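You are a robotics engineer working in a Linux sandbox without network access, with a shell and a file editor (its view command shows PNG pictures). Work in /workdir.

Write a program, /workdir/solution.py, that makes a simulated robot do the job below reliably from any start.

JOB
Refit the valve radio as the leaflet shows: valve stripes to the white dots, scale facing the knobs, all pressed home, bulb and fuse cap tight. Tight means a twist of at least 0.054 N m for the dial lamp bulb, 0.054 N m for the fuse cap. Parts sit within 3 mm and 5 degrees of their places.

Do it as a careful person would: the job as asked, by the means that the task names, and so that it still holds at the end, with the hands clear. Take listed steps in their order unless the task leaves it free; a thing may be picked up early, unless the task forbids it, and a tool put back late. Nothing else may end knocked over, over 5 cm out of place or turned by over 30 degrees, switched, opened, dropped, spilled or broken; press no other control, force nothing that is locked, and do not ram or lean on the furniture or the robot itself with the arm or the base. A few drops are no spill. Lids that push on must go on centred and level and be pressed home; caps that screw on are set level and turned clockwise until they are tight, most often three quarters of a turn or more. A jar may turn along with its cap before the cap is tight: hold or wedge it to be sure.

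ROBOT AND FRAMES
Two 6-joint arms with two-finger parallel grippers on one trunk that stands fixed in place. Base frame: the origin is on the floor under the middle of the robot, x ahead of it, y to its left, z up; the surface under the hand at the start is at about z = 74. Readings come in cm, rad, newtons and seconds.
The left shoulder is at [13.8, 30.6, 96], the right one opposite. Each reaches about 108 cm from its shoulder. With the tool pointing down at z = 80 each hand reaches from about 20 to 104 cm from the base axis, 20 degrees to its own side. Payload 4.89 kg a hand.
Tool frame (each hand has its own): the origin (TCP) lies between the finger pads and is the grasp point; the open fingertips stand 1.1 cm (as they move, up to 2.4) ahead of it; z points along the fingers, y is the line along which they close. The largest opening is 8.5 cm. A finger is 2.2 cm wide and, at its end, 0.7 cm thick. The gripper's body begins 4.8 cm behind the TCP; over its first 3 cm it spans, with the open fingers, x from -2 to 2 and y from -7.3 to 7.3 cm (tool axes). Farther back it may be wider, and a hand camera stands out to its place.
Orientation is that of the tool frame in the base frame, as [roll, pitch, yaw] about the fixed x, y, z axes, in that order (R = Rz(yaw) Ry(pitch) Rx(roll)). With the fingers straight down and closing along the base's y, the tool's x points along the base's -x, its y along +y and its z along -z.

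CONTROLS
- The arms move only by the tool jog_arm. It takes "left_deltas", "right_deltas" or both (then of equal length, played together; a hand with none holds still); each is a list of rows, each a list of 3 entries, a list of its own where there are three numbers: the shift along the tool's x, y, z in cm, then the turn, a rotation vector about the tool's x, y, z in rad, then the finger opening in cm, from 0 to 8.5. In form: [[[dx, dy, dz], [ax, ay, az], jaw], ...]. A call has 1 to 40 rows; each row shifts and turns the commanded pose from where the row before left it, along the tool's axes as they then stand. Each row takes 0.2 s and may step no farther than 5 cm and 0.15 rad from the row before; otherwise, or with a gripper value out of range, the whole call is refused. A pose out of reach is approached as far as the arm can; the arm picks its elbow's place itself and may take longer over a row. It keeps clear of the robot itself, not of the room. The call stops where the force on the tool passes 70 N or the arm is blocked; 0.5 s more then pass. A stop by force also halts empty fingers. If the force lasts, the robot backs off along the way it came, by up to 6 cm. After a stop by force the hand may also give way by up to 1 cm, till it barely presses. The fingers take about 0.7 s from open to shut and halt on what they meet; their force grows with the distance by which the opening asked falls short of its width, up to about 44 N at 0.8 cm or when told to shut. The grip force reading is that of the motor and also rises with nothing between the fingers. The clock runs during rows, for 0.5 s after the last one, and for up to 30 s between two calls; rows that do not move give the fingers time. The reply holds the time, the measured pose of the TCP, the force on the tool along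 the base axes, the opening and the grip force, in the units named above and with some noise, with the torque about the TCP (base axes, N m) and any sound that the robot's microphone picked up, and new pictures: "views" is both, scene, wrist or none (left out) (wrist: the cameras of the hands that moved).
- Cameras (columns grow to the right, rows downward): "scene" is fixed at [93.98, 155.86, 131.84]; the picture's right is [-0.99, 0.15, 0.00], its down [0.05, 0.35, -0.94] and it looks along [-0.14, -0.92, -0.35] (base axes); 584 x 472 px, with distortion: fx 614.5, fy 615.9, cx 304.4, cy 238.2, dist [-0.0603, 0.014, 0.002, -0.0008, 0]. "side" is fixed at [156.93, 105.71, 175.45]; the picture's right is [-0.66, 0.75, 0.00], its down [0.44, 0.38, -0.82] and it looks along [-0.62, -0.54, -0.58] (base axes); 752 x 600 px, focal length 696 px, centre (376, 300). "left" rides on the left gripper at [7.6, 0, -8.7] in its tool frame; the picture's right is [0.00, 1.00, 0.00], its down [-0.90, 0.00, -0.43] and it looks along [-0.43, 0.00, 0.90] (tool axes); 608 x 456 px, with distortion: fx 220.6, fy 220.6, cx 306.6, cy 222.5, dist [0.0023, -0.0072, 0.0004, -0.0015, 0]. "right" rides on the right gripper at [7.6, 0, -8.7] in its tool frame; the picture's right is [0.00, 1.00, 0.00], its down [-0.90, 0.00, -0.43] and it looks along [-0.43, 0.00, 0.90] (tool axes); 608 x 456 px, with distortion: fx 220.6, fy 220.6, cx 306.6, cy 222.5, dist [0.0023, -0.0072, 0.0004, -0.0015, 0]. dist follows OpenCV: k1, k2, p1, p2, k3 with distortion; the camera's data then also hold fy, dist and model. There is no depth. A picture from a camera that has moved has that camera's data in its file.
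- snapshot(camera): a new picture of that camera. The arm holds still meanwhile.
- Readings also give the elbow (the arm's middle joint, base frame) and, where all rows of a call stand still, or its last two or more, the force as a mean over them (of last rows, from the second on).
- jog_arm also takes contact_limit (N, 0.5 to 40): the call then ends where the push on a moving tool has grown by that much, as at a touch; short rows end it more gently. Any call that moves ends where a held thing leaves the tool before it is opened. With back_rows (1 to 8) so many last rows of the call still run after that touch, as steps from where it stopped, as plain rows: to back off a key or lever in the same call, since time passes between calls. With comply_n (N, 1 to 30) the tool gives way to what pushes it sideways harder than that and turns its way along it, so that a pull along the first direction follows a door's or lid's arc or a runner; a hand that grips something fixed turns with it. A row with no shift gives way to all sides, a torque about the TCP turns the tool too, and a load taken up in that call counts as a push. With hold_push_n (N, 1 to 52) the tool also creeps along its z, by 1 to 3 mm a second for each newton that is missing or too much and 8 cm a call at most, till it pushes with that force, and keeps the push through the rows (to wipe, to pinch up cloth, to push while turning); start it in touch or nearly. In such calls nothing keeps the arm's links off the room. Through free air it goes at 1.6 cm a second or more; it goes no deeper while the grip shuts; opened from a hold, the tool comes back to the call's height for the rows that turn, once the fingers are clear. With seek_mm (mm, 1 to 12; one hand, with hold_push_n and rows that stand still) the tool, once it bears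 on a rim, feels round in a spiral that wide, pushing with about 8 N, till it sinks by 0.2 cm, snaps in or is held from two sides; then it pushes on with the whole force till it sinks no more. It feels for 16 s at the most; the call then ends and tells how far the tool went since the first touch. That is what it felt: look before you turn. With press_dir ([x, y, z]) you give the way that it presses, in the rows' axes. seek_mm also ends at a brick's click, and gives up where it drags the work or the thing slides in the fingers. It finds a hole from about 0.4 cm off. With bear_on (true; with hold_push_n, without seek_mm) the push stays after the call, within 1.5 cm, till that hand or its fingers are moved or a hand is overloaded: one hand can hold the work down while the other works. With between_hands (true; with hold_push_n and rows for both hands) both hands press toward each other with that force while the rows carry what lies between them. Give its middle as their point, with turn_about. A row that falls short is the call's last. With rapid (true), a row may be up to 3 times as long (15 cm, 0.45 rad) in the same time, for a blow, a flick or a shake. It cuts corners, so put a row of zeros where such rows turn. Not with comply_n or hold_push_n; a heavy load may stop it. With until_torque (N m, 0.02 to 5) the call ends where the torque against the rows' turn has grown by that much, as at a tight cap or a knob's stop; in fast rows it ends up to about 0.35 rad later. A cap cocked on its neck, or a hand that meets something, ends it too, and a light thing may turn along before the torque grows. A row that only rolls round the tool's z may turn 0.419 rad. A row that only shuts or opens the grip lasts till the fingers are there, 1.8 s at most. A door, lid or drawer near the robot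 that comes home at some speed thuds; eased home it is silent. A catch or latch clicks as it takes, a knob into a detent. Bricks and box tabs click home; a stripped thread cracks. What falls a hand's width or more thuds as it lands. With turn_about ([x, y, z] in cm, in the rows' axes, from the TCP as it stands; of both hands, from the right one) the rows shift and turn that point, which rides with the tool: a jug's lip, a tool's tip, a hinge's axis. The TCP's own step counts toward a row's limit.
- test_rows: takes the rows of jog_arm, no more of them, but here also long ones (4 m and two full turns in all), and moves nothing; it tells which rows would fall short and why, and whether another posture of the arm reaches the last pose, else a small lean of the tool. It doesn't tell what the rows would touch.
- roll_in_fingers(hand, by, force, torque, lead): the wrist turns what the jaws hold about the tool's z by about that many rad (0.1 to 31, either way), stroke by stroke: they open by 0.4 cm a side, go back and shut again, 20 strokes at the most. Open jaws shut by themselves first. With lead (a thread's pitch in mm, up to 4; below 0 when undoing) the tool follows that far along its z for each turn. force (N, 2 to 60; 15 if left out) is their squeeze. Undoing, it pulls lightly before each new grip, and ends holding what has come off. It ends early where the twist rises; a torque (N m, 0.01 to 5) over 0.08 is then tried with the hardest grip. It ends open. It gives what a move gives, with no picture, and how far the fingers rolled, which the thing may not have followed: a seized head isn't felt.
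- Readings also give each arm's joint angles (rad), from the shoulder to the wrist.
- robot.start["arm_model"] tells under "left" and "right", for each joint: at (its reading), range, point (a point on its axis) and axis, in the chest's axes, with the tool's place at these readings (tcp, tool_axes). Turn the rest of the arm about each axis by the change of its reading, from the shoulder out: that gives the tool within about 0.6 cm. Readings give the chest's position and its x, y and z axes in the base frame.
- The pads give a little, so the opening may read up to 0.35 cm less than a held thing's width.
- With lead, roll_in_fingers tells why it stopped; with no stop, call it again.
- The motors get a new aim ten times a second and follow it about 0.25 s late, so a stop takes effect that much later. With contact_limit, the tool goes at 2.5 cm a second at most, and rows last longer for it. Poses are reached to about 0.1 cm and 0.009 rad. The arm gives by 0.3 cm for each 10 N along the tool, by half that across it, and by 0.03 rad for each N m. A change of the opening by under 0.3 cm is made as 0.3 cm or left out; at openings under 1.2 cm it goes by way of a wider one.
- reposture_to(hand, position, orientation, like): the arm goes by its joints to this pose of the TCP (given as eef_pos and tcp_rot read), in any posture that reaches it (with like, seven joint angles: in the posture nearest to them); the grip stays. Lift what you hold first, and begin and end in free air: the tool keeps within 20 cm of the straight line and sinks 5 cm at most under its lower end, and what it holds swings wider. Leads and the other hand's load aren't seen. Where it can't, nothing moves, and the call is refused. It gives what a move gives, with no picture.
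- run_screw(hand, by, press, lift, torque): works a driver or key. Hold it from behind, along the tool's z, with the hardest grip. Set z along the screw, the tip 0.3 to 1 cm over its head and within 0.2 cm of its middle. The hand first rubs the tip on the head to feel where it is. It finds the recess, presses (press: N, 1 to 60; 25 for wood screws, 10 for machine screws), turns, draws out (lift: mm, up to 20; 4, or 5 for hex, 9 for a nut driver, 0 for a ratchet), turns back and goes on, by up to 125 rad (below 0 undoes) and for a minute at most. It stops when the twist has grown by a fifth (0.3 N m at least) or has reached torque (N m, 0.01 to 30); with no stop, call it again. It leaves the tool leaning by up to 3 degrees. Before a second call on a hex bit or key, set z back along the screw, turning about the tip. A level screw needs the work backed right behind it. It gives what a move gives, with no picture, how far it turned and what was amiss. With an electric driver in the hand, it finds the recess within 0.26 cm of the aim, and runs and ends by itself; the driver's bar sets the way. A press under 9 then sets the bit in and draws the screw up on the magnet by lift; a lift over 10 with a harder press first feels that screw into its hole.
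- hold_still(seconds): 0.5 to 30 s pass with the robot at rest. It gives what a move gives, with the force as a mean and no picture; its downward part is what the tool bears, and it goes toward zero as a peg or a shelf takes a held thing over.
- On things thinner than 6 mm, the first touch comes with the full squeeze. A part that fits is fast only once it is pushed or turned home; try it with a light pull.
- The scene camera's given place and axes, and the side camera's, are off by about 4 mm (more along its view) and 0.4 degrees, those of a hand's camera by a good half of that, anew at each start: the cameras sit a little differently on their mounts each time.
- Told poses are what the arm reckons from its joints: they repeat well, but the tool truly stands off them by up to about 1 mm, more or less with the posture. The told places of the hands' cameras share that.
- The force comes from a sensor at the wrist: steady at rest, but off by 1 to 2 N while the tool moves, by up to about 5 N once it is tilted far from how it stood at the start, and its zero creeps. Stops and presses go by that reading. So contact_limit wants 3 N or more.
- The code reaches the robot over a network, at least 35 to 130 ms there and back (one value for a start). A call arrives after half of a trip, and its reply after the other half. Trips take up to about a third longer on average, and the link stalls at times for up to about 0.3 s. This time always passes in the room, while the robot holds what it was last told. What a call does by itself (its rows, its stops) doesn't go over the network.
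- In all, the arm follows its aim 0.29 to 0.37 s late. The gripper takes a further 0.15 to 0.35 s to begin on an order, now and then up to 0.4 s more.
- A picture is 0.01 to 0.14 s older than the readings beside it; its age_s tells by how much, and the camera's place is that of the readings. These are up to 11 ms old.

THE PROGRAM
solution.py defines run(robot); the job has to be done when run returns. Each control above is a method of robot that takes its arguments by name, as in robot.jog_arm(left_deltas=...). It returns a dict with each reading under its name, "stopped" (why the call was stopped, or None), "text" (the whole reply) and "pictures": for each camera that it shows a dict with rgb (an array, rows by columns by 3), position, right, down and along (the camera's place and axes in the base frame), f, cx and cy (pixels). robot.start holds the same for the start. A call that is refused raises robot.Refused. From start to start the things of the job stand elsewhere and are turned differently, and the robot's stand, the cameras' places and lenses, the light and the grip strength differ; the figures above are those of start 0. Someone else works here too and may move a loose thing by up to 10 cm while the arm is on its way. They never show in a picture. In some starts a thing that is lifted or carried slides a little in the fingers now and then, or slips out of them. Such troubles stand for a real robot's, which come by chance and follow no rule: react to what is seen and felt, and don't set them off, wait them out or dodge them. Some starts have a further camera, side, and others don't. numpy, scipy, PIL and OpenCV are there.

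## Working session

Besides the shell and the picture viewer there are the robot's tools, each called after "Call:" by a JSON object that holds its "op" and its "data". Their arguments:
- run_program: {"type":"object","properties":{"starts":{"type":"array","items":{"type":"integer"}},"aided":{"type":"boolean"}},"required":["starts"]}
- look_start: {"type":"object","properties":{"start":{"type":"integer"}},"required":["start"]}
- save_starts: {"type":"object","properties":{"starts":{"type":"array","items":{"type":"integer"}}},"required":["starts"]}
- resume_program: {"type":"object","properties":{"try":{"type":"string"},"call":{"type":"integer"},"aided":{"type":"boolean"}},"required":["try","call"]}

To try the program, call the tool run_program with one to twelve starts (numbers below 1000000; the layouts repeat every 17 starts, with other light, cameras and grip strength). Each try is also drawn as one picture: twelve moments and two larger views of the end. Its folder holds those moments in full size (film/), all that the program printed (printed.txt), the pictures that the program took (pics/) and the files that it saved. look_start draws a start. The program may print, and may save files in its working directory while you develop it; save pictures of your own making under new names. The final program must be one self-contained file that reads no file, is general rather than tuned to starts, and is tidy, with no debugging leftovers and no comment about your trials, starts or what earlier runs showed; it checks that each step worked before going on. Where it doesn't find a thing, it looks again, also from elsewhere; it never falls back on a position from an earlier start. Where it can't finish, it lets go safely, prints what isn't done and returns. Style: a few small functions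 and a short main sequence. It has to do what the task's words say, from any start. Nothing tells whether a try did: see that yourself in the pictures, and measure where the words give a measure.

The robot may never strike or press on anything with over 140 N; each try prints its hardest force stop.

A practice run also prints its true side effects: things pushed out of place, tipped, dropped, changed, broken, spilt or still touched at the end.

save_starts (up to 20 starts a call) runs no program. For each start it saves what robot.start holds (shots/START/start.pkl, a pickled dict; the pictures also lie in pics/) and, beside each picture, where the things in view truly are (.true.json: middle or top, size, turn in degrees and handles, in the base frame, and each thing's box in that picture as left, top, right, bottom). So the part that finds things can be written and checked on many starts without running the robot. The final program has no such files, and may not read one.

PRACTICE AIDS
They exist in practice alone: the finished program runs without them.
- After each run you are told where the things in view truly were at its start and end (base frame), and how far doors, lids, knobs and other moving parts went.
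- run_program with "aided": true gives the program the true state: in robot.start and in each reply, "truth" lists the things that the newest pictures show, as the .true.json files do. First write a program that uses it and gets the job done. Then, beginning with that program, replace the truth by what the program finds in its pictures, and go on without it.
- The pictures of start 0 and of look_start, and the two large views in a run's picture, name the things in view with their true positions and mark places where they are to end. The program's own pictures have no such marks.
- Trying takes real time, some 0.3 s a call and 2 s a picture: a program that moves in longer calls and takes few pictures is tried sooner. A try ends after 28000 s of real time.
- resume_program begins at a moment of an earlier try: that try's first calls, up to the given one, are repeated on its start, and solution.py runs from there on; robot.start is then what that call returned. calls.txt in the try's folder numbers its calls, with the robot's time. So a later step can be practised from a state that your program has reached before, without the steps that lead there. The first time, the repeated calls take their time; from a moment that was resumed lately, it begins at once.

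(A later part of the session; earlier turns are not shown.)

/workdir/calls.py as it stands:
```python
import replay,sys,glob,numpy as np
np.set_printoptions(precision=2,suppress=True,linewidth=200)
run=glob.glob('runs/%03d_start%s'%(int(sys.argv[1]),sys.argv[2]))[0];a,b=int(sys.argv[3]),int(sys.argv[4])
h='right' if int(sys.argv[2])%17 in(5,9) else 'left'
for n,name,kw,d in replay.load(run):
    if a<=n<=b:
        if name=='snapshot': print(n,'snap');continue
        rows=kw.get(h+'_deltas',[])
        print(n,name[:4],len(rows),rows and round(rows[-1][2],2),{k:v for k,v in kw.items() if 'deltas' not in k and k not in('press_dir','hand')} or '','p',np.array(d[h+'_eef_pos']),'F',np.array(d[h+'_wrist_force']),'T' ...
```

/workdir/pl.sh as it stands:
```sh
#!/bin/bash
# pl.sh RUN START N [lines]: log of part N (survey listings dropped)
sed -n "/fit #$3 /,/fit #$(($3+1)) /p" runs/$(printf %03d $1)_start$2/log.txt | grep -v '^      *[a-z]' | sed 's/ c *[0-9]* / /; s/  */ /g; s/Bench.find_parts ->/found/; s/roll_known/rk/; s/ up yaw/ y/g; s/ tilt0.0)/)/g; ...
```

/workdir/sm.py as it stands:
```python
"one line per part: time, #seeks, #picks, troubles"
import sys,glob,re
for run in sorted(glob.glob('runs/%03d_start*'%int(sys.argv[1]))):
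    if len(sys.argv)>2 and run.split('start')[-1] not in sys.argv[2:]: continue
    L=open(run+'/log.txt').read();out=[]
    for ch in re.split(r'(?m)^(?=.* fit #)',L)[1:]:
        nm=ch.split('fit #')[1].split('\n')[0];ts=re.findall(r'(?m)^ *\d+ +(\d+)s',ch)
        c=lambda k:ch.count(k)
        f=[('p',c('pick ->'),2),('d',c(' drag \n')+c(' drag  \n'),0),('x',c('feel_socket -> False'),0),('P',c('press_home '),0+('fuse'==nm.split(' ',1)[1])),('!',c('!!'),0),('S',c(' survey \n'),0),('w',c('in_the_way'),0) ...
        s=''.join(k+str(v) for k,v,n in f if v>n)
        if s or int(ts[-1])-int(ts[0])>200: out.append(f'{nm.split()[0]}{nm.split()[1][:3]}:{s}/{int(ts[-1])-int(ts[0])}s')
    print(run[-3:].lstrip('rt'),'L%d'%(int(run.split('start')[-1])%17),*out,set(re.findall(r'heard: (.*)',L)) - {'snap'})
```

Call:
{"op": "run_program", "data": {"starts": [100,101,102,103,104,105,106,107,108,109,110,111]}}

```text
start 100: the program ran to its end; ended at 2292 s after 1289 calls; force stops 0; side effects: none; picture: runs/035_start100/film.png
truly, at the start (base frame, cm): radio chassis middle [76.9, 24.9, 78.8], turned -135.0 degrees; mains fuse middle [50.1, 12.9, 76.4], turned -138.0 degrees; tuning scale middle [48.9, 5.0, 81.2], turned 132.0 degrees; rectifier valve middle [105.0, 26.5, 75.5], turned 155.0 degrees; output valve middle [70.8, 41.4, 75.5], turned -174.0 degrees; detector valve middle [73.9, 47.5, 75.4], turned -143.0 degrees; amplifier valve middle [95.1, 38.8, 78.7], turned -46.0 degrees; mixer valve middle [94.3, 48.6, 78.7], turned -46.0 degrees; square coil can middle [96.0, 62.9, 75.5], turned 126.0 degrees; square coil can middle [72.4, 56.8, 75.5], turned -7.0 degrees; smoothing capacitor middle [111.3, 40.5, 75.5], turned 41.0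 degrees; voltage plug middle [63.9, 33.3, 75.0], turned 173.0 degrees; telescopic aerial middle [104.1, 47.6, 80.1], turned -46.0 degrees; round screening can middle [65.0, 4.1, 79.5], turned -138.0 degrees; round screening can middle [60.4, 0.0, 79.5], turned -138.0 degrees; control knob middle [60.9, 8.4, 77.1], turned -138.0 degrees
truly, at the end (base frame, cm): radio chassis middle [76.9, 24.9, 78.8], turned -135.0 degrees; tuning scale middle [81.7, 15.7, 83.6], turned -135.0 degrees; rectifier valve middle [85.2, 35.0, 81.9], turned -44.0 degrees; output valve middle [80.6, 30.4, 81.6], turned -44.0 degrees; detector valve middle [76.0, 25.8, 81.0], turned -45.0 degrees; amplifier valve middle [71.4, 21.2, 81.0], turned -45.0 degrees; mixer valve middle [66.8, 16.6, 81.0], turned -45.0 degrees; square coil can middle [74.2, 14.9, 80.8], turned 135.0 degrees; square coil can middle [78.8, 19.5, 80.8], turned 135.0 degrees; smoothing capacitor middle [83.9, 24.7, 80.9], turned 135.0 degrees; voltage plug middle [76.5, 35.9, 79.1], turned 135.0 degrees; telescopic aerial middle [94.2, 28.8, 82.4], turned -90.0 degrees; round screening can middle [66.8, 16.6, 82.0], turned -151.0 degrees; round screening can middle [71.4, 21.2, 82.0], turned -104.0 degrees; control knob middle [71.1, 30.8, 79.9], turned -120.0 degrees; control knob middle [61.9, 21.6, 79.9], turned -120.0 degrees
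failed []
calls 1289 time 2292.1 cpu 110

start 101: the program ran to its end; ended at 2465 s after 1356 calls; force stops 0; side effects: none; picture: runs/035_start101/film.png
truly, at the start (base frame, cm): radio chassis middle [73.4, 28.5, 78.8], turned -135.0 degrees; mains fuse middle [41.9, 13.3, 76.4], turned -130.0 degrees; tuning scale middle [41.6, 5.3, 81.2], turned 140.0 degrees; rectifier valve middle [98.8, 37.7, 75.5], turned 129.0 degrees; output valve middle [69.5, 59.0, 75.5], turned 73.0 degrees; detector valve middle [76.8, 52.7, 75.4], turned 51.0 degrees; amplifier valve middle [112.0, 48.8, 75.4], turned 124.0 degrees; mixer valve middle [65.3, 54.6, 75.4], turned 170.0 degrees; square coil can middle [75.1, 67.3, 75.5], turned 28.0 degrees; square coil can middle [81.9, 72.8, 75.5], turned 145.0 degrees; smoothing capacitor middle [107.0, 42.4, 75.5], turned 66.0 degrees; voltage plug middle [57.9, 45.0, 75.0], turned 99.0 degrees; telescopic aerial middle [102.3, 52.4, 80.1], turned -47.0 degrees; round screening can middle [57.8, 6.5, 79.5], turned -130.0 degrees; round screening can middle [53.7, 1.8, 79.5], turned -130.0 degrees; control knob middle [53.1, 10.3, 77.1], turned -130.0 degrees
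truly, at the end (base frame, cm): radio chassis middle [73.3, 28.5, 78.8], turned -135.0 degrees; tuning scale middle [78.2, 19.3, 83.6], turned -135.0 degrees; rectifier valve middle [81.7, 38.6, 81.9], turned -45.0 degrees; output valve middle [77.1, 34.0, 81.6], turned -45.0 degrees; detector valve middle [72.5, 29.4, 81.0], turned -45.0 degrees; amplifier valve middle [67.9, 24.8, 81.0], turned -45.0 degrees; mixer valve middle [63.3, 20.2, 81.0], turned -45.0 degrees; square coil can middle [75.2, 23.1, 80.8], turned 135.0 degrees; square coil can middle [70.7, 18.5, 80.8], turned 135.0 degrees; smoothing capacitor middle [80.4, 28.3, 80.9], turned 135.0 degrees; voltage plug middle [73.0, 39.5, 79.1], turned 135.0 degrees; telescopic aerial middle [90.6, 32.4, 82.4], turned -105.0 degrees; round screening can middle [63.3, 20.2, 82.0], turned -158.0 degrees; round screening can middle [67.9, 24.8, 82.0], turned -104.0 degrees; control knob middle [62.9, 29.7, 79.9], turned -120.0 degrees; control knob middle [58.3, 25.1, 79.9], turned -104.0 degrees
failed []
calls 1356 time 2465.2 cpu 120

start 102: the program ran to its end; ended at 2454 s after 1387 calls; force stops 0; side effects: none; picture: runs/035_start102/film.png
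truly, at the start (base frame, cm): radio chassis middle [76.9, 24.9, 78.8], turned -135.0 degrees; mains fuse middle [48.6, 8.9, 76.4], turned -129.0 degrees; tuning scale middle [48.6, 1.0, 81.2], turned 141.0 degrees; rectifier valve middle [106.0, 39.9, 75.5], turned -136.0 degrees; output valve middle [71.3, 51.6, 75.5], turned 35.0 degrees; detector valve middle [61.1, 39.4, 75.4], turned 161.0 degrees; amplifier valve middle [109.9, 31.8, 75.4], turned 77.0 degrees; mixer valve middle [83.6, 45.5, 75.4], turned -130.0 degrees; square coil can middle [104.2, 56.1, 75.5], turned 137.0 degrees; square coil can middle [73.5, 57.3, 75.5], turned 85.0 degrees; smoothing capacitor middle [95.5, 65.3, 75.5], turned 46.0 degrees; voltage plug middle [83.8, 65.4, 75.0], turned -153.0 degrees; telescopic aerial middle [106.3, 47.6, 80.1], turned -45.0 degrees; round screening can middle [64.7, 2.6, 79.5], turned -129.0 degrees; round screening can middle [60.8, -2.2, 79.5], turned -129.0 degrees; control knob middle [59.9, 6.2, 77.1], turned -129.0 degrees
truly, at the end (base frame, cm): radio chassis middle [76.8, 25.0, 78.8], turned -135.0 degrees; tuning scale middle [81.7, 15.8, 83.6], turned -135.0 degrees; rectifier valve middle [85.1, 35.0, 81.9], turned -45.0 degrees; output valve middle [80.6, 30.5, 81.6], turned -45.0 degrees; detector valve middle [76.0, 25.9, 81.0], turned -45.0 degrees; amplifier valve middle [71.4, 21.3, 81.0], turned -45.0 degrees; mixer valve middle [66.8, 16.7, 81.0], turned -45.0 degrees; square coil can middle [78.7, 19.6, 80.8], turned 135.0 degrees; square coil can middle [74.1, 15.0, 80.8], turned 135.0 degrees; smoothing capacitor middle [83.9, 24.7, 80.9], turned 135.0 degrees; voltage plug middle [76.5, 36.0, 79.1], turned 135.0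 degrees; telescopic aerial middle [94.1, 28.9, 82.4], turned -90.0 degrees; round screening can middle [71.3, 21.3, 82.0], turned -105.0 degrees; round screening can middle [66.7, 16.7, 82.0], turned -150.0 degrees; control knob middle [66.4, 26.2, 79.9], turned -105.0 degrees; control knob middle [61.8, 21.6, 79.9], turned -105.0 degrees
failed []
calls 1387 time 2453.6 cpu 124

start 103: the program ran to its end; ended at 2393 s after 1334 calls; force stops 0; side effects: none; picture: runs/035_start103/film.png
truly, at the start (base frame, cm): radio chassis middle [73.4, 28.5, 78.8], turned -135.0 degrees; mains fuse middle [47.1, 11.7, 76.4], turned -151.0 degrees; tuning scale middle [44.2, 4.4, 81.2], turned 119.0 degrees; rectifier valve middle [108.3, 49.3, 75.5], turned 77.0 degrees; output valve middle [74.0, 51.8, 75.5], turned -99.0 degrees; detector valve middle [74.3, 62.4, 77.6], turned 167.0 degrees; amplifier valve middle [101.1, 38.0, 75.4], turned -45.0 degrees; mixer valve middle [104.4, 45.6, 77.6], turned -106.0 degrees; square coil can middle [102.1, 58.7, 75.5], turned 131.0 degrees; square coil can middle [57.2, 33.0, 75.5], turned -163.0 degrees; smoothing capacitor middle [70.7, 58.4, 75.5], turned -106.0 degrees; voltage plug middle [67.5, 48.6, 75.0], turned 126.0 degrees; telescopic aerial middle [102.7, 51.1, 80.1], turned -45.0 degrees; round screening can middle [59.7, -0.1, 79.5], turned -151.0 degrees; round screening can middle [54.3, -3.1, 79.5], turned -151.0 degrees; control knob middle [56.6, 5.0, 77.1], turned -151.0 degrees
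truly, at the end (base frame, cm): radio chassis middle [73.3, 28.5, 78.8], turned -135.0 degrees; mains fuse middle [77.6, 44.1, 80.4], turned -121.0 degrees; tuning scale middle [78.2, 19.3, 83.6], turned -135.0 degrees; rectifier valve middle [81.7, 38.6, 81.9], turned -46.0 degrees; output valve middle [77.0, 34.0, 81.6], turned -46.0 degrees; detector valve middle [72.5, 29.4, 81.0], turned -45.0 degrees; amplifier valve middle [67.8, 24.9, 81.0], turned -45.0 degrees; mixer valve middle [63.2, 20.3, 81.0], turned -44.0 degrees; square coil can middle [75.2, 23.1, 80.8], turned 135.0 degrees; square coil can middle [70.6, 18.5, 80.8], turned 135.0 degrees; smoothing capacitor middle [80.4, 28.3, 80.9], turned 135.0 degrees; voltage plug middle [73.0, 39.5, 79.1], turned 135.0 degrees; telescopic aerial middle [90.6, 32.4, 82.4], turned -105.0 degrees; round screening can middle [67.8, 24.8, 82.0], turned -121.0 degrees; round screening can middle [63.2, 20.3, 82.0], turned -150.0 degrees; control knob middle [67.5, 34.4, 79.9], turned -121.0 degrees
failed []
calls 1334 time 2392.8 cpu 115

start 104: the program ran to its end; ended at 2485 s after 1306 calls; force stops 0; side effects: none; picture: runs/035_start104/film.png
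truly, at the start (base frame, cm): radio chassis middle [73.4, 28.5, 78.8], turned -135.0 degrees; mains fuse middle [40.5, 15.7, 76.4], turned -140.0 degrees; tuning scale middle [38.9, 7.9, 81.2], turned 130.0 degrees; rectifier valve middle [98.3, 46.7, 79.6], turned -45.0 degrees; output valve middle [68.8, 56.1, 75.5], turned -23.0 degrees; detector valve middle [72.5, 50.3, 75.4], turned 98.0 degrees; amplifier valve middle [88.8, 71.7, 75.4], turned -156.0 degrees; mixer valve middle [95.2, 36.7, 75.4], turned 144.0 degrees; square coil can middle [92.1, 61.7, 78.5], turned -45.0 degrees; square coil can middle [77.9, 67.6, 75.5], turned 109.0 degrees; smoothing capacitor middle [108.1, 46.1, 75.5], turned -3.0 degrees; voltage plug middle [69.7, 44.3, 75.0], turned -61.0 degrees; telescopic aerial middle [102.7, 51.1, 80.1], turned -45.0 degrees; round screening can middle [55.0, 6.3, 79.5], turned -140.0 degrees; round screening can middle [50.2, 2.3, 79.5], turned -140.0 degrees; control knob middle [51.0, 10.8, 77.1], turned -140.0 degrees
truly, at the end (base frame, cm): radio chassis middle [73.3, 28.5, 78.8], turned -135.0 degrees; tuning scale middle [78.2, 19.3, 83.6], turned -135.0 degrees; rectifier valve middle [81.7, 38.5, 81.9], turned -45.0 degrees; output valve middle [77.0, 33.9, 81.6], turned -45.0 degrees; detector valve middle [72.4, 29.4, 81.0], turned -46.0 degrees; amplifier valve middle [67.8, 24.8, 81.0], turned -46.0 degrees; mixer valve middle [63.2, 20.2, 81.0], turned -44.0 degrees; square coil can middle [75.1, 23.1, 80.8], turned -135.0 degrees; square coil can middle [70.6, 18.5, 80.8], turned 135.0 degrees; smoothing capacitor middle [80.4, 28.2, 80.9], turned -45.0 degrees; voltage plug middle [73.0, 39.5, 79.1], turned 135.0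 degrees; telescopic aerial middle [90.6, 32.4, 82.4], turned -103.0 degrees; round screening can middle [67.8, 24.8, 82.0], turned -121.0 degrees; round screening can middle [63.2, 20.2, 82.0], turned -150.0 degrees; control knob middle [62.9, 29.7, 79.9], turned -120.0 degrees; control knob middle [58.3, 25.1, 79.9], turned -120.0 degrees
coil can: it is no longer where it was
capacitor: the fingertips did not find it
fuse: it slipped out of the fingers
failed []
calls 1306 time 2484.9 cpu 126

start 105: the program ran to its end; ended at 2616 s after 1440 calls; force stops 0; side effects: none; picture: runs/035_start105/film.png
truly, at the start (base frame, cm): radio chassis middle [76.9, 32.0, 78.8], turned -135.0 degrees; mains fuse middle [48.7, 20.8, 76.4], turned -139.0 degrees; tuning scale middle [47.3, 13.0, 81.2], turned 131.0 degrees; rectifier valve middle [100.8, 38.8, 75.5], turned 158.0 degrees; output valve middle [76.8, 54.6, 75.5], turned 45.0 degrees; detector valve middle [82.8, 73.2, 75.4], turned 100.0 degrees; amplifier valve middle [65.4, 54.9, 75.4], turned 56.0 degrees; mixer valve middle [69.1, 46.2, 75.4], turned 26.0 degrees; square coil can middle [96.1, 66.3, 78.5], turned -46.0 degrees; square coil can middle [107.2, 47.2, 75.5], turned 46.0 degrees; smoothing capacitor middle [70.0, 57.6, 75.5], turned 14.0 degrees; voltage plug middle [78.3, 67.4, 75.0], turned 25.0 degrees; telescopic aerial middle [106.5, 55.5, 80.1], turned -46.0 degrees; round screening can middle [63.4, 11.7, 79.5], turned -139.0 degrees; round screening can middle [58.7, 7.6, 79.5], turned -139.0 degrees; control knob middle [59.3, 16.1, 77.1], turned -139.0 degrees
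truly, at the end (base frame, cm): radio chassis middle [76.9, 32.0, 78.8], turned -135.0 degrees; tuning scale middle [81.7, 22.8, 83.6], turned -135.0 degrees; rectifier valve middle [85.2, 42.1, 81.9], turned -44.0 degrees; output valve middle [80.6, 37.5, 81.6], turned -45.0 degrees; detector valve middle [76.0, 32.9, 81.0], turned -45.0 degrees; amplifier valve middle [71.4, 28.2, 81.0], turned -45.0 degrees; mixer valve middle [66.8, 23.7, 81.0], turned -45.0 degrees; square coil can middle [78.7, 26.6, 80.8], turned -135.0 degrees; square coil can middle [74.1, 22.0, 80.8], turned 135.0 degrees; smoothing capacitor middle [83.9, 31.8, 80.9], turned 135.0 degrees; voltage plug middle [76.5, 43.0, 79.1], turned 135.0 degrees; telescopic aerial middle [94.2, 35.9, 82.4], turned -104.0 degrees; round screening can middle [66.8, 23.7, 82.0], turned -135.0 degrees; round screening can middle [71.4, 28.3, 82.0], turned -120.0 degrees; control knob middle [66.4, 33.3, 79.9], turned -121.0 degrees; control knob middle [61.8, 28.7, 79.9], turned -121.0 degrees
capacitor: the arm was stopped on its way (stopped in row 1 (left hand): the held thing left the tool; the commanded pose is now the measured one)
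bulb: the arm was stopped on its way (stopped in row 9 (left hand): the held thing left the tool; the commanded pose is now the measured one)
fuse: it slipped out of the fingers
failed []
calls 1440 time 2616.1 cpu 174

start 106: the program ran to its end; ended at 2305 s after 1335 calls; force stops 0; side effects: none; picture: runs/035_start106/film.png
truly, at the start (base frame, cm): radio chassis middle [73.7, 29.3, 78.8], turned 38.0 degrees; mains fuse middle [42.6, 14.9, 76.4], turned -131.0 degrees; tuning scale middle [42.4, 6.9, 81.2], turned 139.0 degrees; rectifier valve middle [104.3, 42.8, 75.5], turned -165.0 degrees; output valve middle [90.3, 70.5, 75.5], turned 136.0 degrees; detector valve middle [88.5, 47.5, 78.7], turned -45.0 degrees; amplifier valve middle [69.1, 56.8, 75.4], turned 104.0 degrees; mixer valve middle [107.3, 48.1, 75.4], turned 117.0 degrees; square coil can middle [97.4, 37.8, 75.5], turned -129.0 degrees; square coil can middle [62.4, 47.4, 75.5], turned 12.0 degrees; smoothing capacitor middle [72.9, 46.1, 75.6], turned 103.0 degrees; voltage plug middle [74.3, 63.8, 75.4], turned 21.0 degrees; telescopic aerial middle [102.7, 51.1, 80.1], turned -45.0 degrees; round screening can middle [58.5, 8.1, 79.5], turned -131.0 degrees; round screening can middle [54.5, 3.4, 79.5], turned -131.0 degrees; control knob middle [53.8, 11.9, 77.1], turned -131.0 degrees
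truly, at the end (base frame, cm): radio chassis middle [73.7, 29.4, 78.8], turned 38.0 degrees; mains fuse middle [67.6, 14.4, 80.4], turned -112.0 degrees; tuning scale middle [69.8, 39.0, 83.6], turned 38.0 degrees; rectifier valve middle [64.2, 20.4, 81.9], turned 128.0 degrees; output valve middle [69.3, 24.4, 81.6], turned 128.0 degrees; detector valve middle [74.4, 28.4, 81.0], turned 128.0 degrees; amplifier valve middle [79.5, 32.4, 81.0], turned 128.0 degrees; mixer valve middle [84.7, 36.4, 81.0], turned 128.0 degrees; square coil can middle [72.5, 35.0, 80.8], turned -52.0 degrees; square coil can middle [77.6, 39.0, 80.8], turned -52.0 degrees; smoothing capacitor middle [66.7, 30.5, 80.9], turned 128.0 degrees; voltage plug middle [72.7, 18.4, 79.1], turned 128.0 degrees; telescopic aerial middle [56.0, 27.6, 82.4], turned -112.0 degrees; round screening can middle [84.7, 36.4, 82.0], turned -127.0 degrees; round screening can middle [79.6, 32.4, 82.0], turned -97.0 degrees; control knob middle [78.7, 22.9, 79.9], turned -111.0 degrees
failed []
calls 1335 time 2305.1 cpu 125

start 107: the program ran to its end; ended at 2808 s after 1533 calls; force stops 0; side effects: none; picture: runs/035_start107/film.png
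truly, at the start (base frame, cm): radio chassis middle [72.0, -36.8, 78.8], turned -180.0 degrees; mains fuse middle [42.0, -22.2, 76.4], turned 179.0 degrees; tuning scale middle [35.7, -27.2, 81.2], turned 89.0 degrees; rectifier valve middle [103.1, -12.6, 75.5], turned 176.0 degrees; output valve middle [90.9, -18.7, 75.5], turned 78.0 degrees; detector valve middle [82.0, -18.8, 75.4], turned -38.0 degrees; amplifier valve middle [80.9, -50.8, 75.4], turned 48.0 degrees; mixer valve middle [90.3, -12.5, 75.4], turned 118.0 degrees; square coil can middle [103.3, -48.8, 75.5], turned -24.0 degrees; square coil can middle [83.6, -13.6, 75.5], turned 56.0 degrees; smoothing capacitor middle [70.9, -14.4, 75.5], turned -66.0 degrees; voltage plug middle [111.0, -47.5, 75.0], turned 72.0 degrees; telescopic aerial middle [107.9, -42.6, 80.1], turned -91.0 degrees; round screening can middle [46.9, -38.8, 79.5], turned 179.0 degrees; round screening can middle [40.7, -38.7, 79.5], turned 179.0 degrees; control knob middle [46.8, -32.8, 77.1], turned 179.0 degrees
truly, at the end (base frame, cm): radio chassis middle [72.0, -36.7, 78.8], turned -180.0 degrees; tuning scale middle [68.9, -46.8, 83.6], turned -180.0 degrees; rectifier valve middle [85.0, -35.5, 81.9], turned -90.0 degrees; output valve middle [78.5, -35.5, 81.6], turned -90.0 degrees; detector valve middle [72.0, -35.5, 81.0], turned -90.0 degrees; amplifier valve middle [65.5, -35.5, 81.0], turned -90.0 degrees; mixer valve middle [59.0, -35.6, 81.0], turned -90.0 degrees; square coil can middle [63.0, -41.9, 80.8], turned 90.0 degrees; square coil can middle [69.5, -41.9, 80.8], turned 90.0 degrees; smoothing capacitor middle [76.8, -41.9, 80.9], turned 90.0 degrees; voltage plug middle [79.5, -28.7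, 79.1], turned 90.0 degrees; telescopic aerial middle [87.0, -46.2, 82.4], turned 180.0 degrees; round screening can middle [59.0, -35.5, 82.0], turned -165.0 degrees; round screening can middle [65.5, -35.5, 82.0], turned -165.0 degrees; control knob middle [65.5, -28.5, 79.9], turned -121.0 degrees; control knob middle [59.0, -28.5, 79.9], turned -149.0 degrees
coil can: it slipped out of the fingers
knob: the fingers did not close on it
failed []
calls 1533 time 2808.3 cpu 161

start 108: the program ran to its end; ended at 2570 s after 1422 calls; force stops 0; side effects: none; picture: runs/035_start108/film.png
truly, at the start (base frame, cm): radio chassis middle [73.4, 28.5, 78.8], turned -135.0 degrees; mains fuse middle [45.0, 14.6, 76.4], turned -136.0 degrees; tuning scale middle [44.1, 6.7, 81.2], turned 134.0 degrees; rectifier valve middle [107.9, 53.1, 75.5], turned 129.0 degrees; output valve middle [97.4, 56.4, 79.3], turned -45.0 degrees; detector valve middle [104.8, 43.0, 75.4], turned 121.0 degrees; amplifier valve middle [102.5, 36.5, 75.4], turned -6.0 degrees; mixer valve middle [89.6, 71.1, 75.4], turned -150.0 degrees; square coil can middle [75.9, 51.9, 75.5], turned 116.0 degrees; square coil can middle [77.0, 65.0, 75.5], turned 44.0 degrees; smoothing capacitor middle [64.0, 48.7, 75.5], turned -87.0 degrees; voltage plug middle [86.9, 42.4, 75.0], turned -62.0 degrees; telescopic aerial middle [102.7, 51.1, 80.1], turned -45.0 degrees; round screening can middle [60.3, 6.4, 79.5], turned -136.0 degrees; round screening can middle [55.8, 2.1, 79.5], turned -136.0 degrees; control knob middle [56.0, 10.6, 77.1], turned -136.0 degrees
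truly, at the end (base frame, cm): radio chassis middle [73.3, 28.5, 78.8], turned -135.0 degrees; tuning scale middle [78.2, 19.3, 83.6], turned -135.0 degrees; rectifier valve middle [81.6, 38.6, 81.9], turned -45.0 degrees; output valve middle [77.0, 34.0, 81.6], turned -45.0 degrees; detector valve middle [72.5, 29.4, 81.0], turned -45.0 degrees; amplifier valve middle [67.9, 24.7, 81.0], turned -45.0 degrees; mixer valve middle [63.2, 20.2, 81.0], turned -45.0 degrees; square coil can middle [70.6, 18.5, 80.8], turned 135.0 degrees; square coil can middle [75.2, 23.1, 80.8], turned 135.0 degrees; smoothing capacitor middle [80.4, 28.2, 80.9], turned 135.0 degrees; voltage plug middle [73.0, 39.5, 79.1], turned 135.0 degrees; telescopic aerial middle [90.6, 32.4, 82.4], turned -105.0 degrees; round screening can middle [63.2, 20.2, 82.0], turned -150.0 degrees; round screening can middle [67.8, 24.8, 82.0], turned -105.0 degrees; control knob middle [62.9, 29.7, 79.9], turned -120.0 degrees; control knob middle [58.3, 25.1, 79.9], turned -105.0 degrees
failed []
calls 1422 time 2569.9 cpu 137

start 109: the program ran to its end; ended at 2623 s after 1477 calls; force stops 0; side effects: none; picture: runs/035_start109/film.png
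truly, at the start (base frame, cm): radio chassis middle [64.9, 35.4, 78.8], turned 135.0 degrees; mains fuse middle [47.0, 20.4, 76.4], turned -141.0 degrees; tuning scale middle [45.3, 12.6, 81.2], turned 129.0 degrees; rectifier valve middle [103.8, 49.3, 75.5], turned -128.0 degrees; output valve middle [83.3, 47.7, 75.5], turned 108.0 degrees; detector valve middle [82.1, 40.9, 75.4], turned -14.0 degrees; amplifier valve middle [107.6, 60.5, 75.4], turned -168.0 degrees; mixer valve middle [69.1, 56.3, 75.4], turned 173.0 degrees; square coil can middle [97.5, 42.1, 75.5], turned 95.0 degrees; square coil can middle [109.0, 54.1, 75.5], turned 87.0 degrees; smoothing capacitor middle [75.3, 57.6, 75.5], turned 38.0 degrees; voltage plug middle [98.7, 69.0, 75.0], turned -135.0 degrees; telescopic aerial middle [102.7, 58.2, 80.1], turned -45.0 degrees; round screening can middle [61.4, 10.9, 79.5], turned -141.0 degrees; round screening can middle [56.5, 6.9, 79.5], turned -141.0 degrees; control knob middle [57.5, 15.4, 77.1], turned -141.0 degrees
truly, at the end (base frame, cm): radio chassis middle [64.9, 35.4, 78.8], turned 135.0 degrees; tuning scale middle [55.7, 30.5, 83.6], turned 135.0 degrees; rectifier valve middle [75.1, 27.1, 81.9], turned -135.0 degrees; output valve middle [70.4, 31.7, 81.6], turned -135.0 degrees; detector valve middle [65.8, 36.3, 81.0], turned -135.0 degrees; amplifier valve middle [61.2, 40.9, 81.0], turned -135.0 degrees; mixer valve middle [56.6, 45.4, 81.0], turned -135.0 degrees; square coil can middle [59.5, 33.5, 80.8], turned 45.0 degrees; square coil can middle [54.9, 38.1, 80.8], turned 45.0 degrees; smoothing capacitor middle [64.7, 28.4, 80.9], turned -135.0 degrees; voltage plug middle [75.9, 35.8, 79.1], turned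 45.0 degrees; telescopic aerial middle [68.9, 18.1, 82.4], turned -45.0 degrees; round screening can middle [56.6, 45.4, 82.0], turned -128.0 degrees; round screening can middle [61.2, 40.9, 82.0], turned -122.0 degrees; control knob middle [66.2, 45.8, 79.9], turned -105.0 degrees; control knob middle [61.6, 50.4, 79.9], turned -105.0 degrees
detector: the fingers did not close on it
detector: it slipped out of the fingers
failed []
calls 1477 time 2622.6 cpu 167

start 110: the program ran to its end; ended at 2518 s after 1456 calls; force stops 0; side effects: none; picture: runs/035_start110/film.png
truly, at the start (base frame, cm): radio chassis middle [73.4, 28.5, 78.8], turned -135.0 degrees; mains fuse middle [45.3, 11.6, 76.4], turned -149.0 degrees; tuning scale middle [42.6, 4.1, 81.2], turned 121.0 degrees; rectifier valve middle [74.6, 64.1, 75.5], turned -138.0 degrees; output valve middle [67.7, 47.7, 75.5], turned 72.0 degrees; detector valve middle [88.5, 47.5, 78.7], turned -45.0 degrees; amplifier valve middle [108.2, 44.8, 75.4], turned 63.0 degrees; mixer valve middle [102.3, 58.0, 75.4], turned 49.0 degrees; square coil can middle [73.0, 53.7, 75.5], turned -170.0 degrees; square coil can middle [97.4, 32.2, 75.5], turned 55.0 degrees; smoothing capacitor middle [101.4, 36.6, 75.5], turned -18.0 degrees; voltage plug middle [66.1, 53.0, 75.0], turned 109.0 degrees; telescopic aerial middle [102.7, 51.1, 80.1], turned -45.0 degrees; round screening can middle [58.3, 0.2, 79.5], turned -149.0 degrees; round screening can middle [53.0, -3.0, 79.5], turned -149.0 degrees; control knob middle [55.1, 5.3, 77.1], turned -149.0 degrees
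truly, at the end (base frame, cm): radio chassis middle [73.3, 28.5, 78.8], turned -135.0 degrees; tuning scale middle [78.2, 19.3, 83.6], turned -135.0 degrees; rectifier valve middle [81.7, 38.6, 81.9], turned -45.0 degrees; output valve middle [77.1, 34.0, 81.6], turned -45.0 degrees; detector valve middle [72.4, 29.4, 81.0], turned -45.0 degrees; amplifier valve middle [67.8, 24.8, 81.0], turned -45.0 degrees; mixer valve middle [63.3, 20.2, 81.0], turned -45.0 degrees; square coil can middle [75.2, 23.1, 80.8], turned 135.0 degrees; square coil can middle [70.6, 18.5, 80.8], turned 45.0 degrees; smoothing capacitor middle [80.4, 28.2, 80.9], turned 135.0 degrees; voltage plug middle [73.0, 39.5, 79.1], turned 135.0 degrees; telescopic aerial middle [90.6, 32.4, 82.4], turned -102.0 degrees; round screening can middle [67.9, 24.8, 82.0], turned -121.0 degrees; round screening can middle [63.3, 20.2, 82.0], turned -135.0 degrees; control knob middle [67.5, 34.3, 79.9], turned -123.0 degrees; control knob middle [62.9, 29.7, 79.9], turned -120.0 degrees
screening can: the fingers did not close on it
failed []
calls 1456 time 2518.1 cpu 131

start 111: the program ran to its end; ended at 2297 s after 1275 calls; force stops 0; side effects: none; picture: runs/035_start111/film.png
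truly, at the start (base frame, cm): radio chassis middle [70.0, -32.9, 78.8], turned 94.0 degrees; mains fuse middle [40.8, -24.5, 76.4], turned -176.0 degrees; tuning scale middle [35.0, -30.0, 81.2], turned 94.0 degrees; rectifier valve middle [102.5, -41.5, 79.6], turned -90.0 degrees; output valve middle [110.6, -48.4, 75.5], turned -25.0 degrees; detector valve middle [85.5, -41.3, 75.4], turned -122.0 degrees; amplifier valve middle [102.8, -34.3, 78.7], turned 57.0 degrees; mixer valve middle [102.0, -53.7, 75.4], turned 101.0 degrees; square coil can middle [91.5, -12.3, 75.5], turned -35.0 degrees; square coil can middle [87.7, -49.6, 75.5], turned -106.0 degrees; smoothing capacitor middle [91.1, -42.8, 75.5], turned -117.0 degrees; voltage plug middle [89.5, -23.9, 75.0], turned 22.0 degrees; telescopic aerial middle [108.8, -41.5, 80.1], turned -90.0 degrees; round screening can middle [47.2, -40.6, 79.5], turned -176.0 degrees; round screening can middle [41.0, -41.1, 79.5], turned -176.0 degrees; control knob middle [46.6, -34.6, 77.1], turned -176.0 degrees
truly, at the end (base frame, cm): radio chassis middle [70.0, -32.9, 78.8], turned 94.0 degrees; mains fuse middle [79.0, -46.2, 80.4], turned 169.0 degrees; tuning scale middle [59.9, -30.7, 83.6], turned 94.0 degrees; rectifier valve middle [72.2, -45.8, 81.9], turned -176.0 degrees; output valve middle [71.7, -39.3, 81.6], turned -175.0 degrees; detector valve middle [71.2, -32.8, 81.0], turned -175.0 degrees; amplifier valve middle [70.7, -26.3, 81.0], turned -175.0 degrees; mixer valve middle [70.2, -19.9, 81.0], turned -176.0 degrees; square coil can middle [64.6, -30.8, 80.8], turned 4.0 degrees; square coil can middle [64.2, -24.3, 80.8], turned 4.0 degrees; smoothing capacitor middle [65.2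, -38.1, 80.9], turned -176.0 degrees; voltage plug middle [78.5, -39.8, 79.1], turned -176.0 degrees; telescopic aerial middle [61.6, -48.6, 82.4], turned -100.0 degrees; round screening can middle [70.2, -19.9, 82.0], turned -131.0 degrees; round screening can middle [70.7, -26.3, 82.0], turned 170.0 degrees; control knob middle [77.7, -25.8, 79.9], turned -161.0 degrees
failed []
calls 1275 time 2297.0 cpu 127
```

```bash
cd /workdir; python sm.py 35 2>&1 | cut -c1-260; W=170 ./pl.sh 35 104 13 40; echo;  W=170 ./pl.sh 35 105 13 40
```

```text
100 L15 1sca:P1/129s 3coi:P1/142s 4cap:p3d1/204s 5bul:/345s 8rec:p3/180s set()
101 L16 1sca:P1/112s 2coi:P1/96s 4cap:p3/193s 5bul:/273s 8rec:p3/232s 10amp:p3/197s set()
102 L0 1sca:P1/112s 3coi:P1/91s 4cap:p3/171s 5bul:/266s 8rec:p3d1/246s 9mix:p3/183s set()
103 L1 1sca:P1e7/170s 4cap:x1/144s 5bul:/297s 8rec:p3d3w1/287s set()
104 L2 1sca:P1/120s 2coi:!1/71s 4cap:p3d2!1/238s 5bul:/331s 9mix:p3d1/223s 13fus:!1/120s 15fus:/211s set()
105 L3 0aer:P1/142s 1sca:P1/110s 3coi:P1/96s 4cap:p4!1/224s 5bul:!1/347s 6det:p3/196s 8rec:p3/192s 13fus:!1/117s 14plu:d1/77s 15fus:/210s {'thud'}
106 L4 1sca:P1/105s 5bul:/263s 7out:p3d1/216s 8rec:p3/176s 9mix:p3d1/217s 14plu:P1/106s set()
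107 L5 1sca:P1/117s 2coi:P1/139s 3coi:P1!1/148s 5bul:/296s 7out:p3/174s 8rec:p3/205s 10amp:p3d1/224s 14plu:d3P1/236s 15fus:/216s 17kno:!1/94s set()
108 L6 1sca:P1/119s 3coi:P1/93s 5bul:/295s 8rec:p3d3/294s 9mix:p3d1/194s 10amp:p3/194s 14plu:d2/163s set()
109 L7 1sca:P1e5/145s 3coi:d1/127s 5bul:d1/259s 6det:p3!2/271s 8rec:p3/205s 10amp:p3/190s 14plu:P1/138s set()
110 L8 1sca:P1e3/114s 2coi:P1/85s 4cap:p4/221s 5bul:/313s 8rec:S1/205s 9mix:p3/193s 10amp:p3/190s 11scr:!1/94s 14plu:P1/87s set()
111 L9 1sca:P1/105s 4cap:p3d1/189s 5bul:/362s 6det:p3/214s 15fus:/207s set()
 989 1894s fit #13 fuse
 993 1902s found fuse (40.40 15.69 74.80 y-140) r1.00 
 993 1902s inspect -> (40.40 15.69 74.80 y-140) rk True 
 993 1902s next_move -> 732 options; tilt0 z4.3 x0.0 w0.58 sl0.7 c2.2 goal(77.60 44.04 78.80 y-105) seat=True
 995 1906s close_in -> True (40.38 15.73 74.80 y-140) 
1000 1916s !! pick it slipped out of the fingers
1006 1926s found fuse (40.39 15.72 74.80 y-141) r0.77 
1006 1926s inspect -> (40.39 15.72 74.80 y-141) rk True 
1006 1926s next_move -> 733 options; tilt0 z4.3 x0.0 w0.58 sl0.7 c4.7 goal(77.60 44.04 78.80 y-105) seat=True
1008 1944s close_in -> True (40.36 15.75 74.80 y-141) 
1019 1962s pick -> True open 0.59
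1021 1966s measure_load -> dh [0. 0. 0.] [ 0. 0. -0.] deck [ 0.05 -0.06 0. ] 
1021 1966s set_in ('(77.53 44.05 78.80 y-105)', [1.8, 2.3, 2.5, 2.5])
1038 1989s ease_down -> height 0.04 lever [-2.31 -5.77] at [77.49 44.08 83.18]
1038 1989s ease_down -> height 0.04 lever [-2.31 -5.77] at [77.49 44.08 83.18]
1040 1993s press_home 
1056 2014s ease_down -> height -0.10 lever [2.78 1.11] at [77.54 44.05 84.33]
1057 2016s fit #14 plug

1118 2026s fit #13 fuse
1122 2033s found fuse (48.70 20.82 74.80 y-139) r1.00 
1122 2033s inspect -> (48.70 20.82 74.80 y-139) rk True 
1122 2033s next_move -> 757 options; tilt0 z4.3 x0.0 w0.58 sl0.7 c2.2 goal(81.11 47.60 78.80 y-120) seat=True
1124 2038s close_in -> True (48.64 20.88 74.80 y-139) 
1133 2052s !! pick it slipped out of the fingers
1139 2060s found fuse (48.66 20.89 74.80 y-139) r0.91 
1139 2060s inspect -> (48.66 20.89 74.80 y-139) rk True 
1139 2060s next_move -> 754 options; tilt0 z4.3 x0.0 w0.58 sl0.7 c4.7 goal(81.11 47.60 78.80 y-120) seat=True
1141 2077s close_in -> True (48.62 20.91 74.80 y-139) 
1152 2094s pick -> True open 0.6
1154 2098s measure_load -> dh [-0. 0. 0.] [ 0. -0. -0.] deck [ 0.01 -0.03 0. ] 
1154 2098s set_in ('(81.08 47.62 78.80 y-120)', [1.8, 2.3, 2.5, 2.5])
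1167 2114s ease_down -> height 1.66 lever [-4.71 -1.76] at [81.02 47.59 84.9 ]
1168 2122s Hand.seek -> sunk -0.00 at [80.78 47.53 83.24] stopped in row 3 (left hand): it sank and bears ag
1170 2124s ease_down -> height -0.00 lever [-2.5 -0.75] at [80.78 47.52 83.24]
1172 2128s press_home 
1184 2143s ease_down -> height -0.07 lever [ 1.89 -1.7 ] at [81.13 47.63 84.36]
1185 2145s fit #14 plug
```

View /workdir/runs/035_start105/film.png

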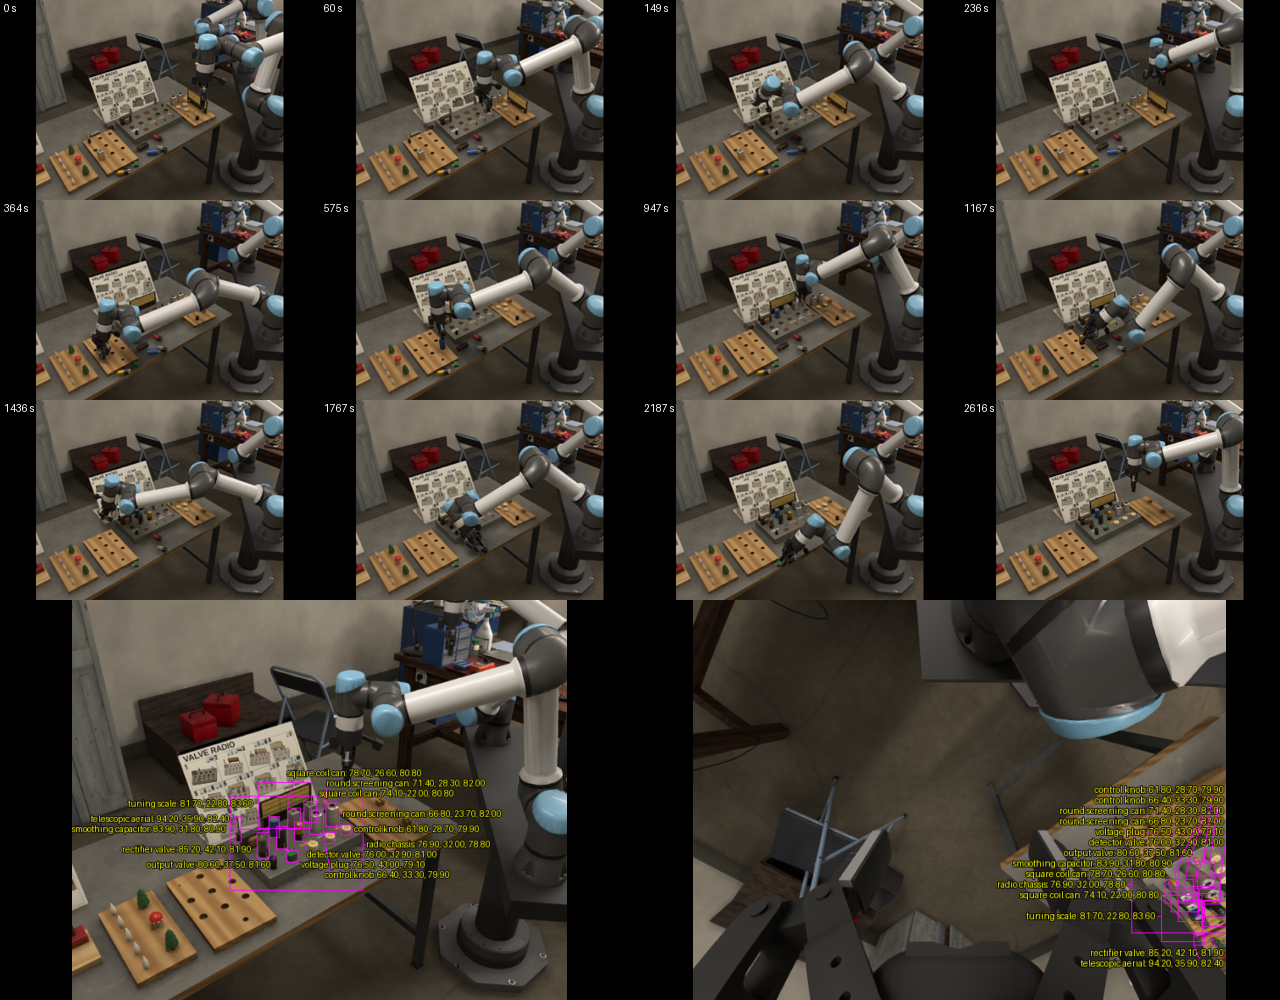

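```bash
cd /workdir && python calls.py 35 104 995 1002 | cut -c1-220; python calls.py 35 105 1127 1134 | cut -c1-220; W=170 ./pl.sh 35 107 3 22; W=170 ./pl.sh 35 109 6 30
```

```text
995 snap
996 jog_ 2 1.98  p [40.36 15.74 84.1 ] F [-1.5 -1.1  1.4] T [0.18, -0.21, 0.0] o 1.95 0.0 
997 jog_ 13 1.98 {'contact_limit': 6} p [40.37 15.75 79.19] F [-1.1 -1.4  0.6] T [0.2, -0.15, 0.0] o 1.95 0.1 
998 jog_ 1 0.0  p [40.37 15.75 79.19] F [-1.6 -1.5  0.2] T [0.21, -0.22, 0.0] o 0.59 36.9 
999 jog_ 6 0.0 {'contact_limit': 10} p [40.36 15.73 80.73] F [-1.2 -0.7  0.1] T [0.1, -0.16, -0.01] o 0.59 36.9 
1000 jog_ 3 0.0  p [40.37 15.74 85.11] F [-1.6 -1.   0. ] T [0.16, -0.23, -0.01] o 0.0 30.5 stopped in row 3 (left hand): the held thing left the tool; 
1001 jog_ 1 0.0  p [40.38 15.74 85.11] F [-1.6 -1.3 -0.2] T [0.18, -0.23, -0.01] o 0.0 30.8 
1002 jog_ 1 0.0  p [40.36 15.76 86.01] F [-1.  -0.6  0.1] T [0.08, -0.14, -0.02] o 0.0 30.6 
1127 jog_ 2 1.98  p [48.73 20.82 84.11] F [-0.6 -0.2  0.7] T [0.01, -0.06, 0.05] o 1.96 0.2 
1128 jog_ 2 1.98  p [48.61 20.9  84.18] F [-0.7  0.   0.4] T [-0.02, -0.06, 0.05] o 1.96 0.0 
1129 jog_ 14 1.98 {'contact_limit': 6} p [48.57 20.9  79.15] F [-0.5  0.   0.8] T [-0.01, -0.06, 0.08] o 1.96 0.0 
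1130 jog_ 2 1.98  p [48.66 20.9  79.14] F [-0.6 -0.2  0.6] T [0.01, -0.06, 0.07] o 1.96 0.2 
1131 jog_ 1 0.0  p [48.66 20.9  79.14] F [-0.5 -0.1  0.7] T [-0.01, -0.05, 0.07] o 0.6 35.7 
1132 jog_ 6 0.0 {'contact_limit': 10} p [48.7  20.9  80.74] F [-0.5 -0.4  0.3] T [0.03, -0.03, 0.03] o 0.6 30.9 
1133 jog_ 3 0.0  p [48.57 20.89 85.2 ] F [-0.3 -0.8  0.5] T [0.1, -0.03, 0.05] o 0.0 30.2 stopped in row 3 (left hand): the held thing left the tool; 
1134 jog_ 1 0.0  p [48.57 20.89 85.18] F [-0.2 -0.9  0.3] T [0.12, -0.02, 0.05] o 0.0 30.7 
 266 438s fit #3 coil can
 270 444s found coil can (106.33 -50.12 75.48 ax156 el0) r1.00 
 270 444s inspect -> (106.33 -50.12 75.48 ax156 el0) rk True 
 270 444s next_move -> 8 options; tilt60 z3.7 x2.9 w2.96 sl0.4 c3.5 goal(62.95 -41.82 77.35 y-0) seat=True
 272 451s close_in -> True (106.36 -50.12 75.48 ax156 el0) 
 283 468s !! pick it slipped out of the fingers
 289 478s found coil can (109.18 -50.57 75.48 ax151 el0) r0.61 
 293 493s found coil can (109.17 -50.55 75.48 ax150 el0) r1.00 
 293 493s inspect -> (109.17 -50.55 75.48 ax150 el0) rk True 
 293 493s next_move -> 9 options; tilt60 z3.7 x2.9 w2.96 sl0.7 c3.5 goal(62.95 -41.82 77.35 y-0) seat=True
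 295 510s close_in -> True (109.18 -50.52 75.48 ax150 el0) 
 303 523s pick -> True open 3.01
 305 530s measure_load -> dh [ 0.01 0.02 -0.01] [ 0.56 -0.3 0. ] deck [-0.04 0.07 0. ] 
 305 530s set_in ('(62.99 -41.89 77.35 y-0)', [1.25, 1.65, 8.0, 18.0])
 312 542s Hand.seek -> sunk 0.61 at [ 63.07 -38.8 81.56] stopped in row 3 (right hand): it sank and bears a
 312 542s feel_socket -> True H 0.54 (63.05 -41.90 78.02 y0 tilt2.5)
 322 553s ease_down -> height 0.49 lever [-0.6 -1.61] at [ 63.03 -38.81 81.55]
 324 556s press_home 
 339 578s ease_down -> height 0.55 lever [-0.23 -2.52] at [ 62.86 -42.03 87.08]
 342 582s heard: snap
 345 586s ease_down -> height 0.10 lever [ 0. -2.16] at [ 62.81 -42.03 86.61]
 346 587s fit #4 capacitor
 518 948s fit #6 detector
 522 956s found detector (78.41 40.67 75.52 ax2 el-2) r1.00 
 522 956s inspect -> (78.41 40.67 75.52 ax2 el-2) rk False 
 522 956s next_move -> 93 options; tilt60 z4.0 x1.9 w2.64 sl0.7 c6.0 goal(83.17 59.83 75.10 y45) seat=False
 524 983s close_in -> True (78.39 40.68 75.52 ax2 el-2) 
 534 997s !! pick the fingers did not close on it
 540 1007s found detector (85.45 39.57 75.52 ax-4 el-2) r0.59 
 544 1014s found detector (85.46 39.59 75.52 ax-5 el-2) r0.78 
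 544 1014s inspect -> (85.46 39.59 75.52 ax-5 el-2) rk False 
 544 1014s next_move -> 232 options; tilt110 z4.2 x1.6 w2.64 sl0.7 c5.6 goal(73.05 53.71 75.52 ax25 el-2) seat=False
 546 1022s close_in -> True (85.48 39.60 75.52 ax-5 el-2) 
 556 1037s !! pick it slipped out of the fingers
 562 1046s found detector (85.43 39.00 75.52 ax-2 el-2) r0.64 
 562 1046s inspect -> (85.43 39.00 75.52 ax-2 el-2) rk False 
 562 1046s next_move -> 214 options; tilt90 z4.8 x1.3 w2.64 sl0.7 c5.7 goal(73.14 53.54 75.51 ax28 el-2) seat=False
 564 1059s close_in -> True (85.45 39.05 75.52 ax-2 el-2) 
 575 1075s pick -> True open 2.6
 576 1078s set_in ('(73.14 53.54 75.51 ax28 el-2)', [0.0, 0.6, 2.2, 2.2])
 588 1092s ease_down -> height 0.13 lever [-4.29 -1.43] at [77.43 55.76 76.8 ]
 588 1092s ease_down -> height 0.13 lever [-4.29 -1.43] at [77.43 55.76 76.8 ]
 594 1102s found detector (73.21 53.39 75.51 ax28 el-2) r1.00 
 594 1102s inspect -> (73.21 53.39 75.51 ax28 el-2) rk False 
 594 1102s next_move -> 282 options; tilt60 z5.6 x1.5 w2.64 sl0.7 c2.2 goal(83.16 59.85 75.10 y45) seat=False
 596 1112s close_in -> True (73.23 53.38 75.51 ax28 el-2) 
 607 1128s pick -> True open 2.6
 609 1133s pin_roll -> 187 -> (83.17 59.85 78.44 y-128 tilt0.1)
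 609 1133s measure_load -> dh [-0. -0.01 0.01] [ 0.02 -0.04 -173.34] deck [-0. 0. 0.] 
 609 1133s set_in ('(83.29 59.84 75.10 y-128)', [1.3, 1.7, 3.0, 3.0])
 626 1154s ease_down -> height 0.22 lever [ 0.63 -1.56] at [81.93 60.47 80.93]
 626 1154s ease_down -> height 0.22 lever [ 0.63 -1.56] at [81.93 60.47 80.93]
```

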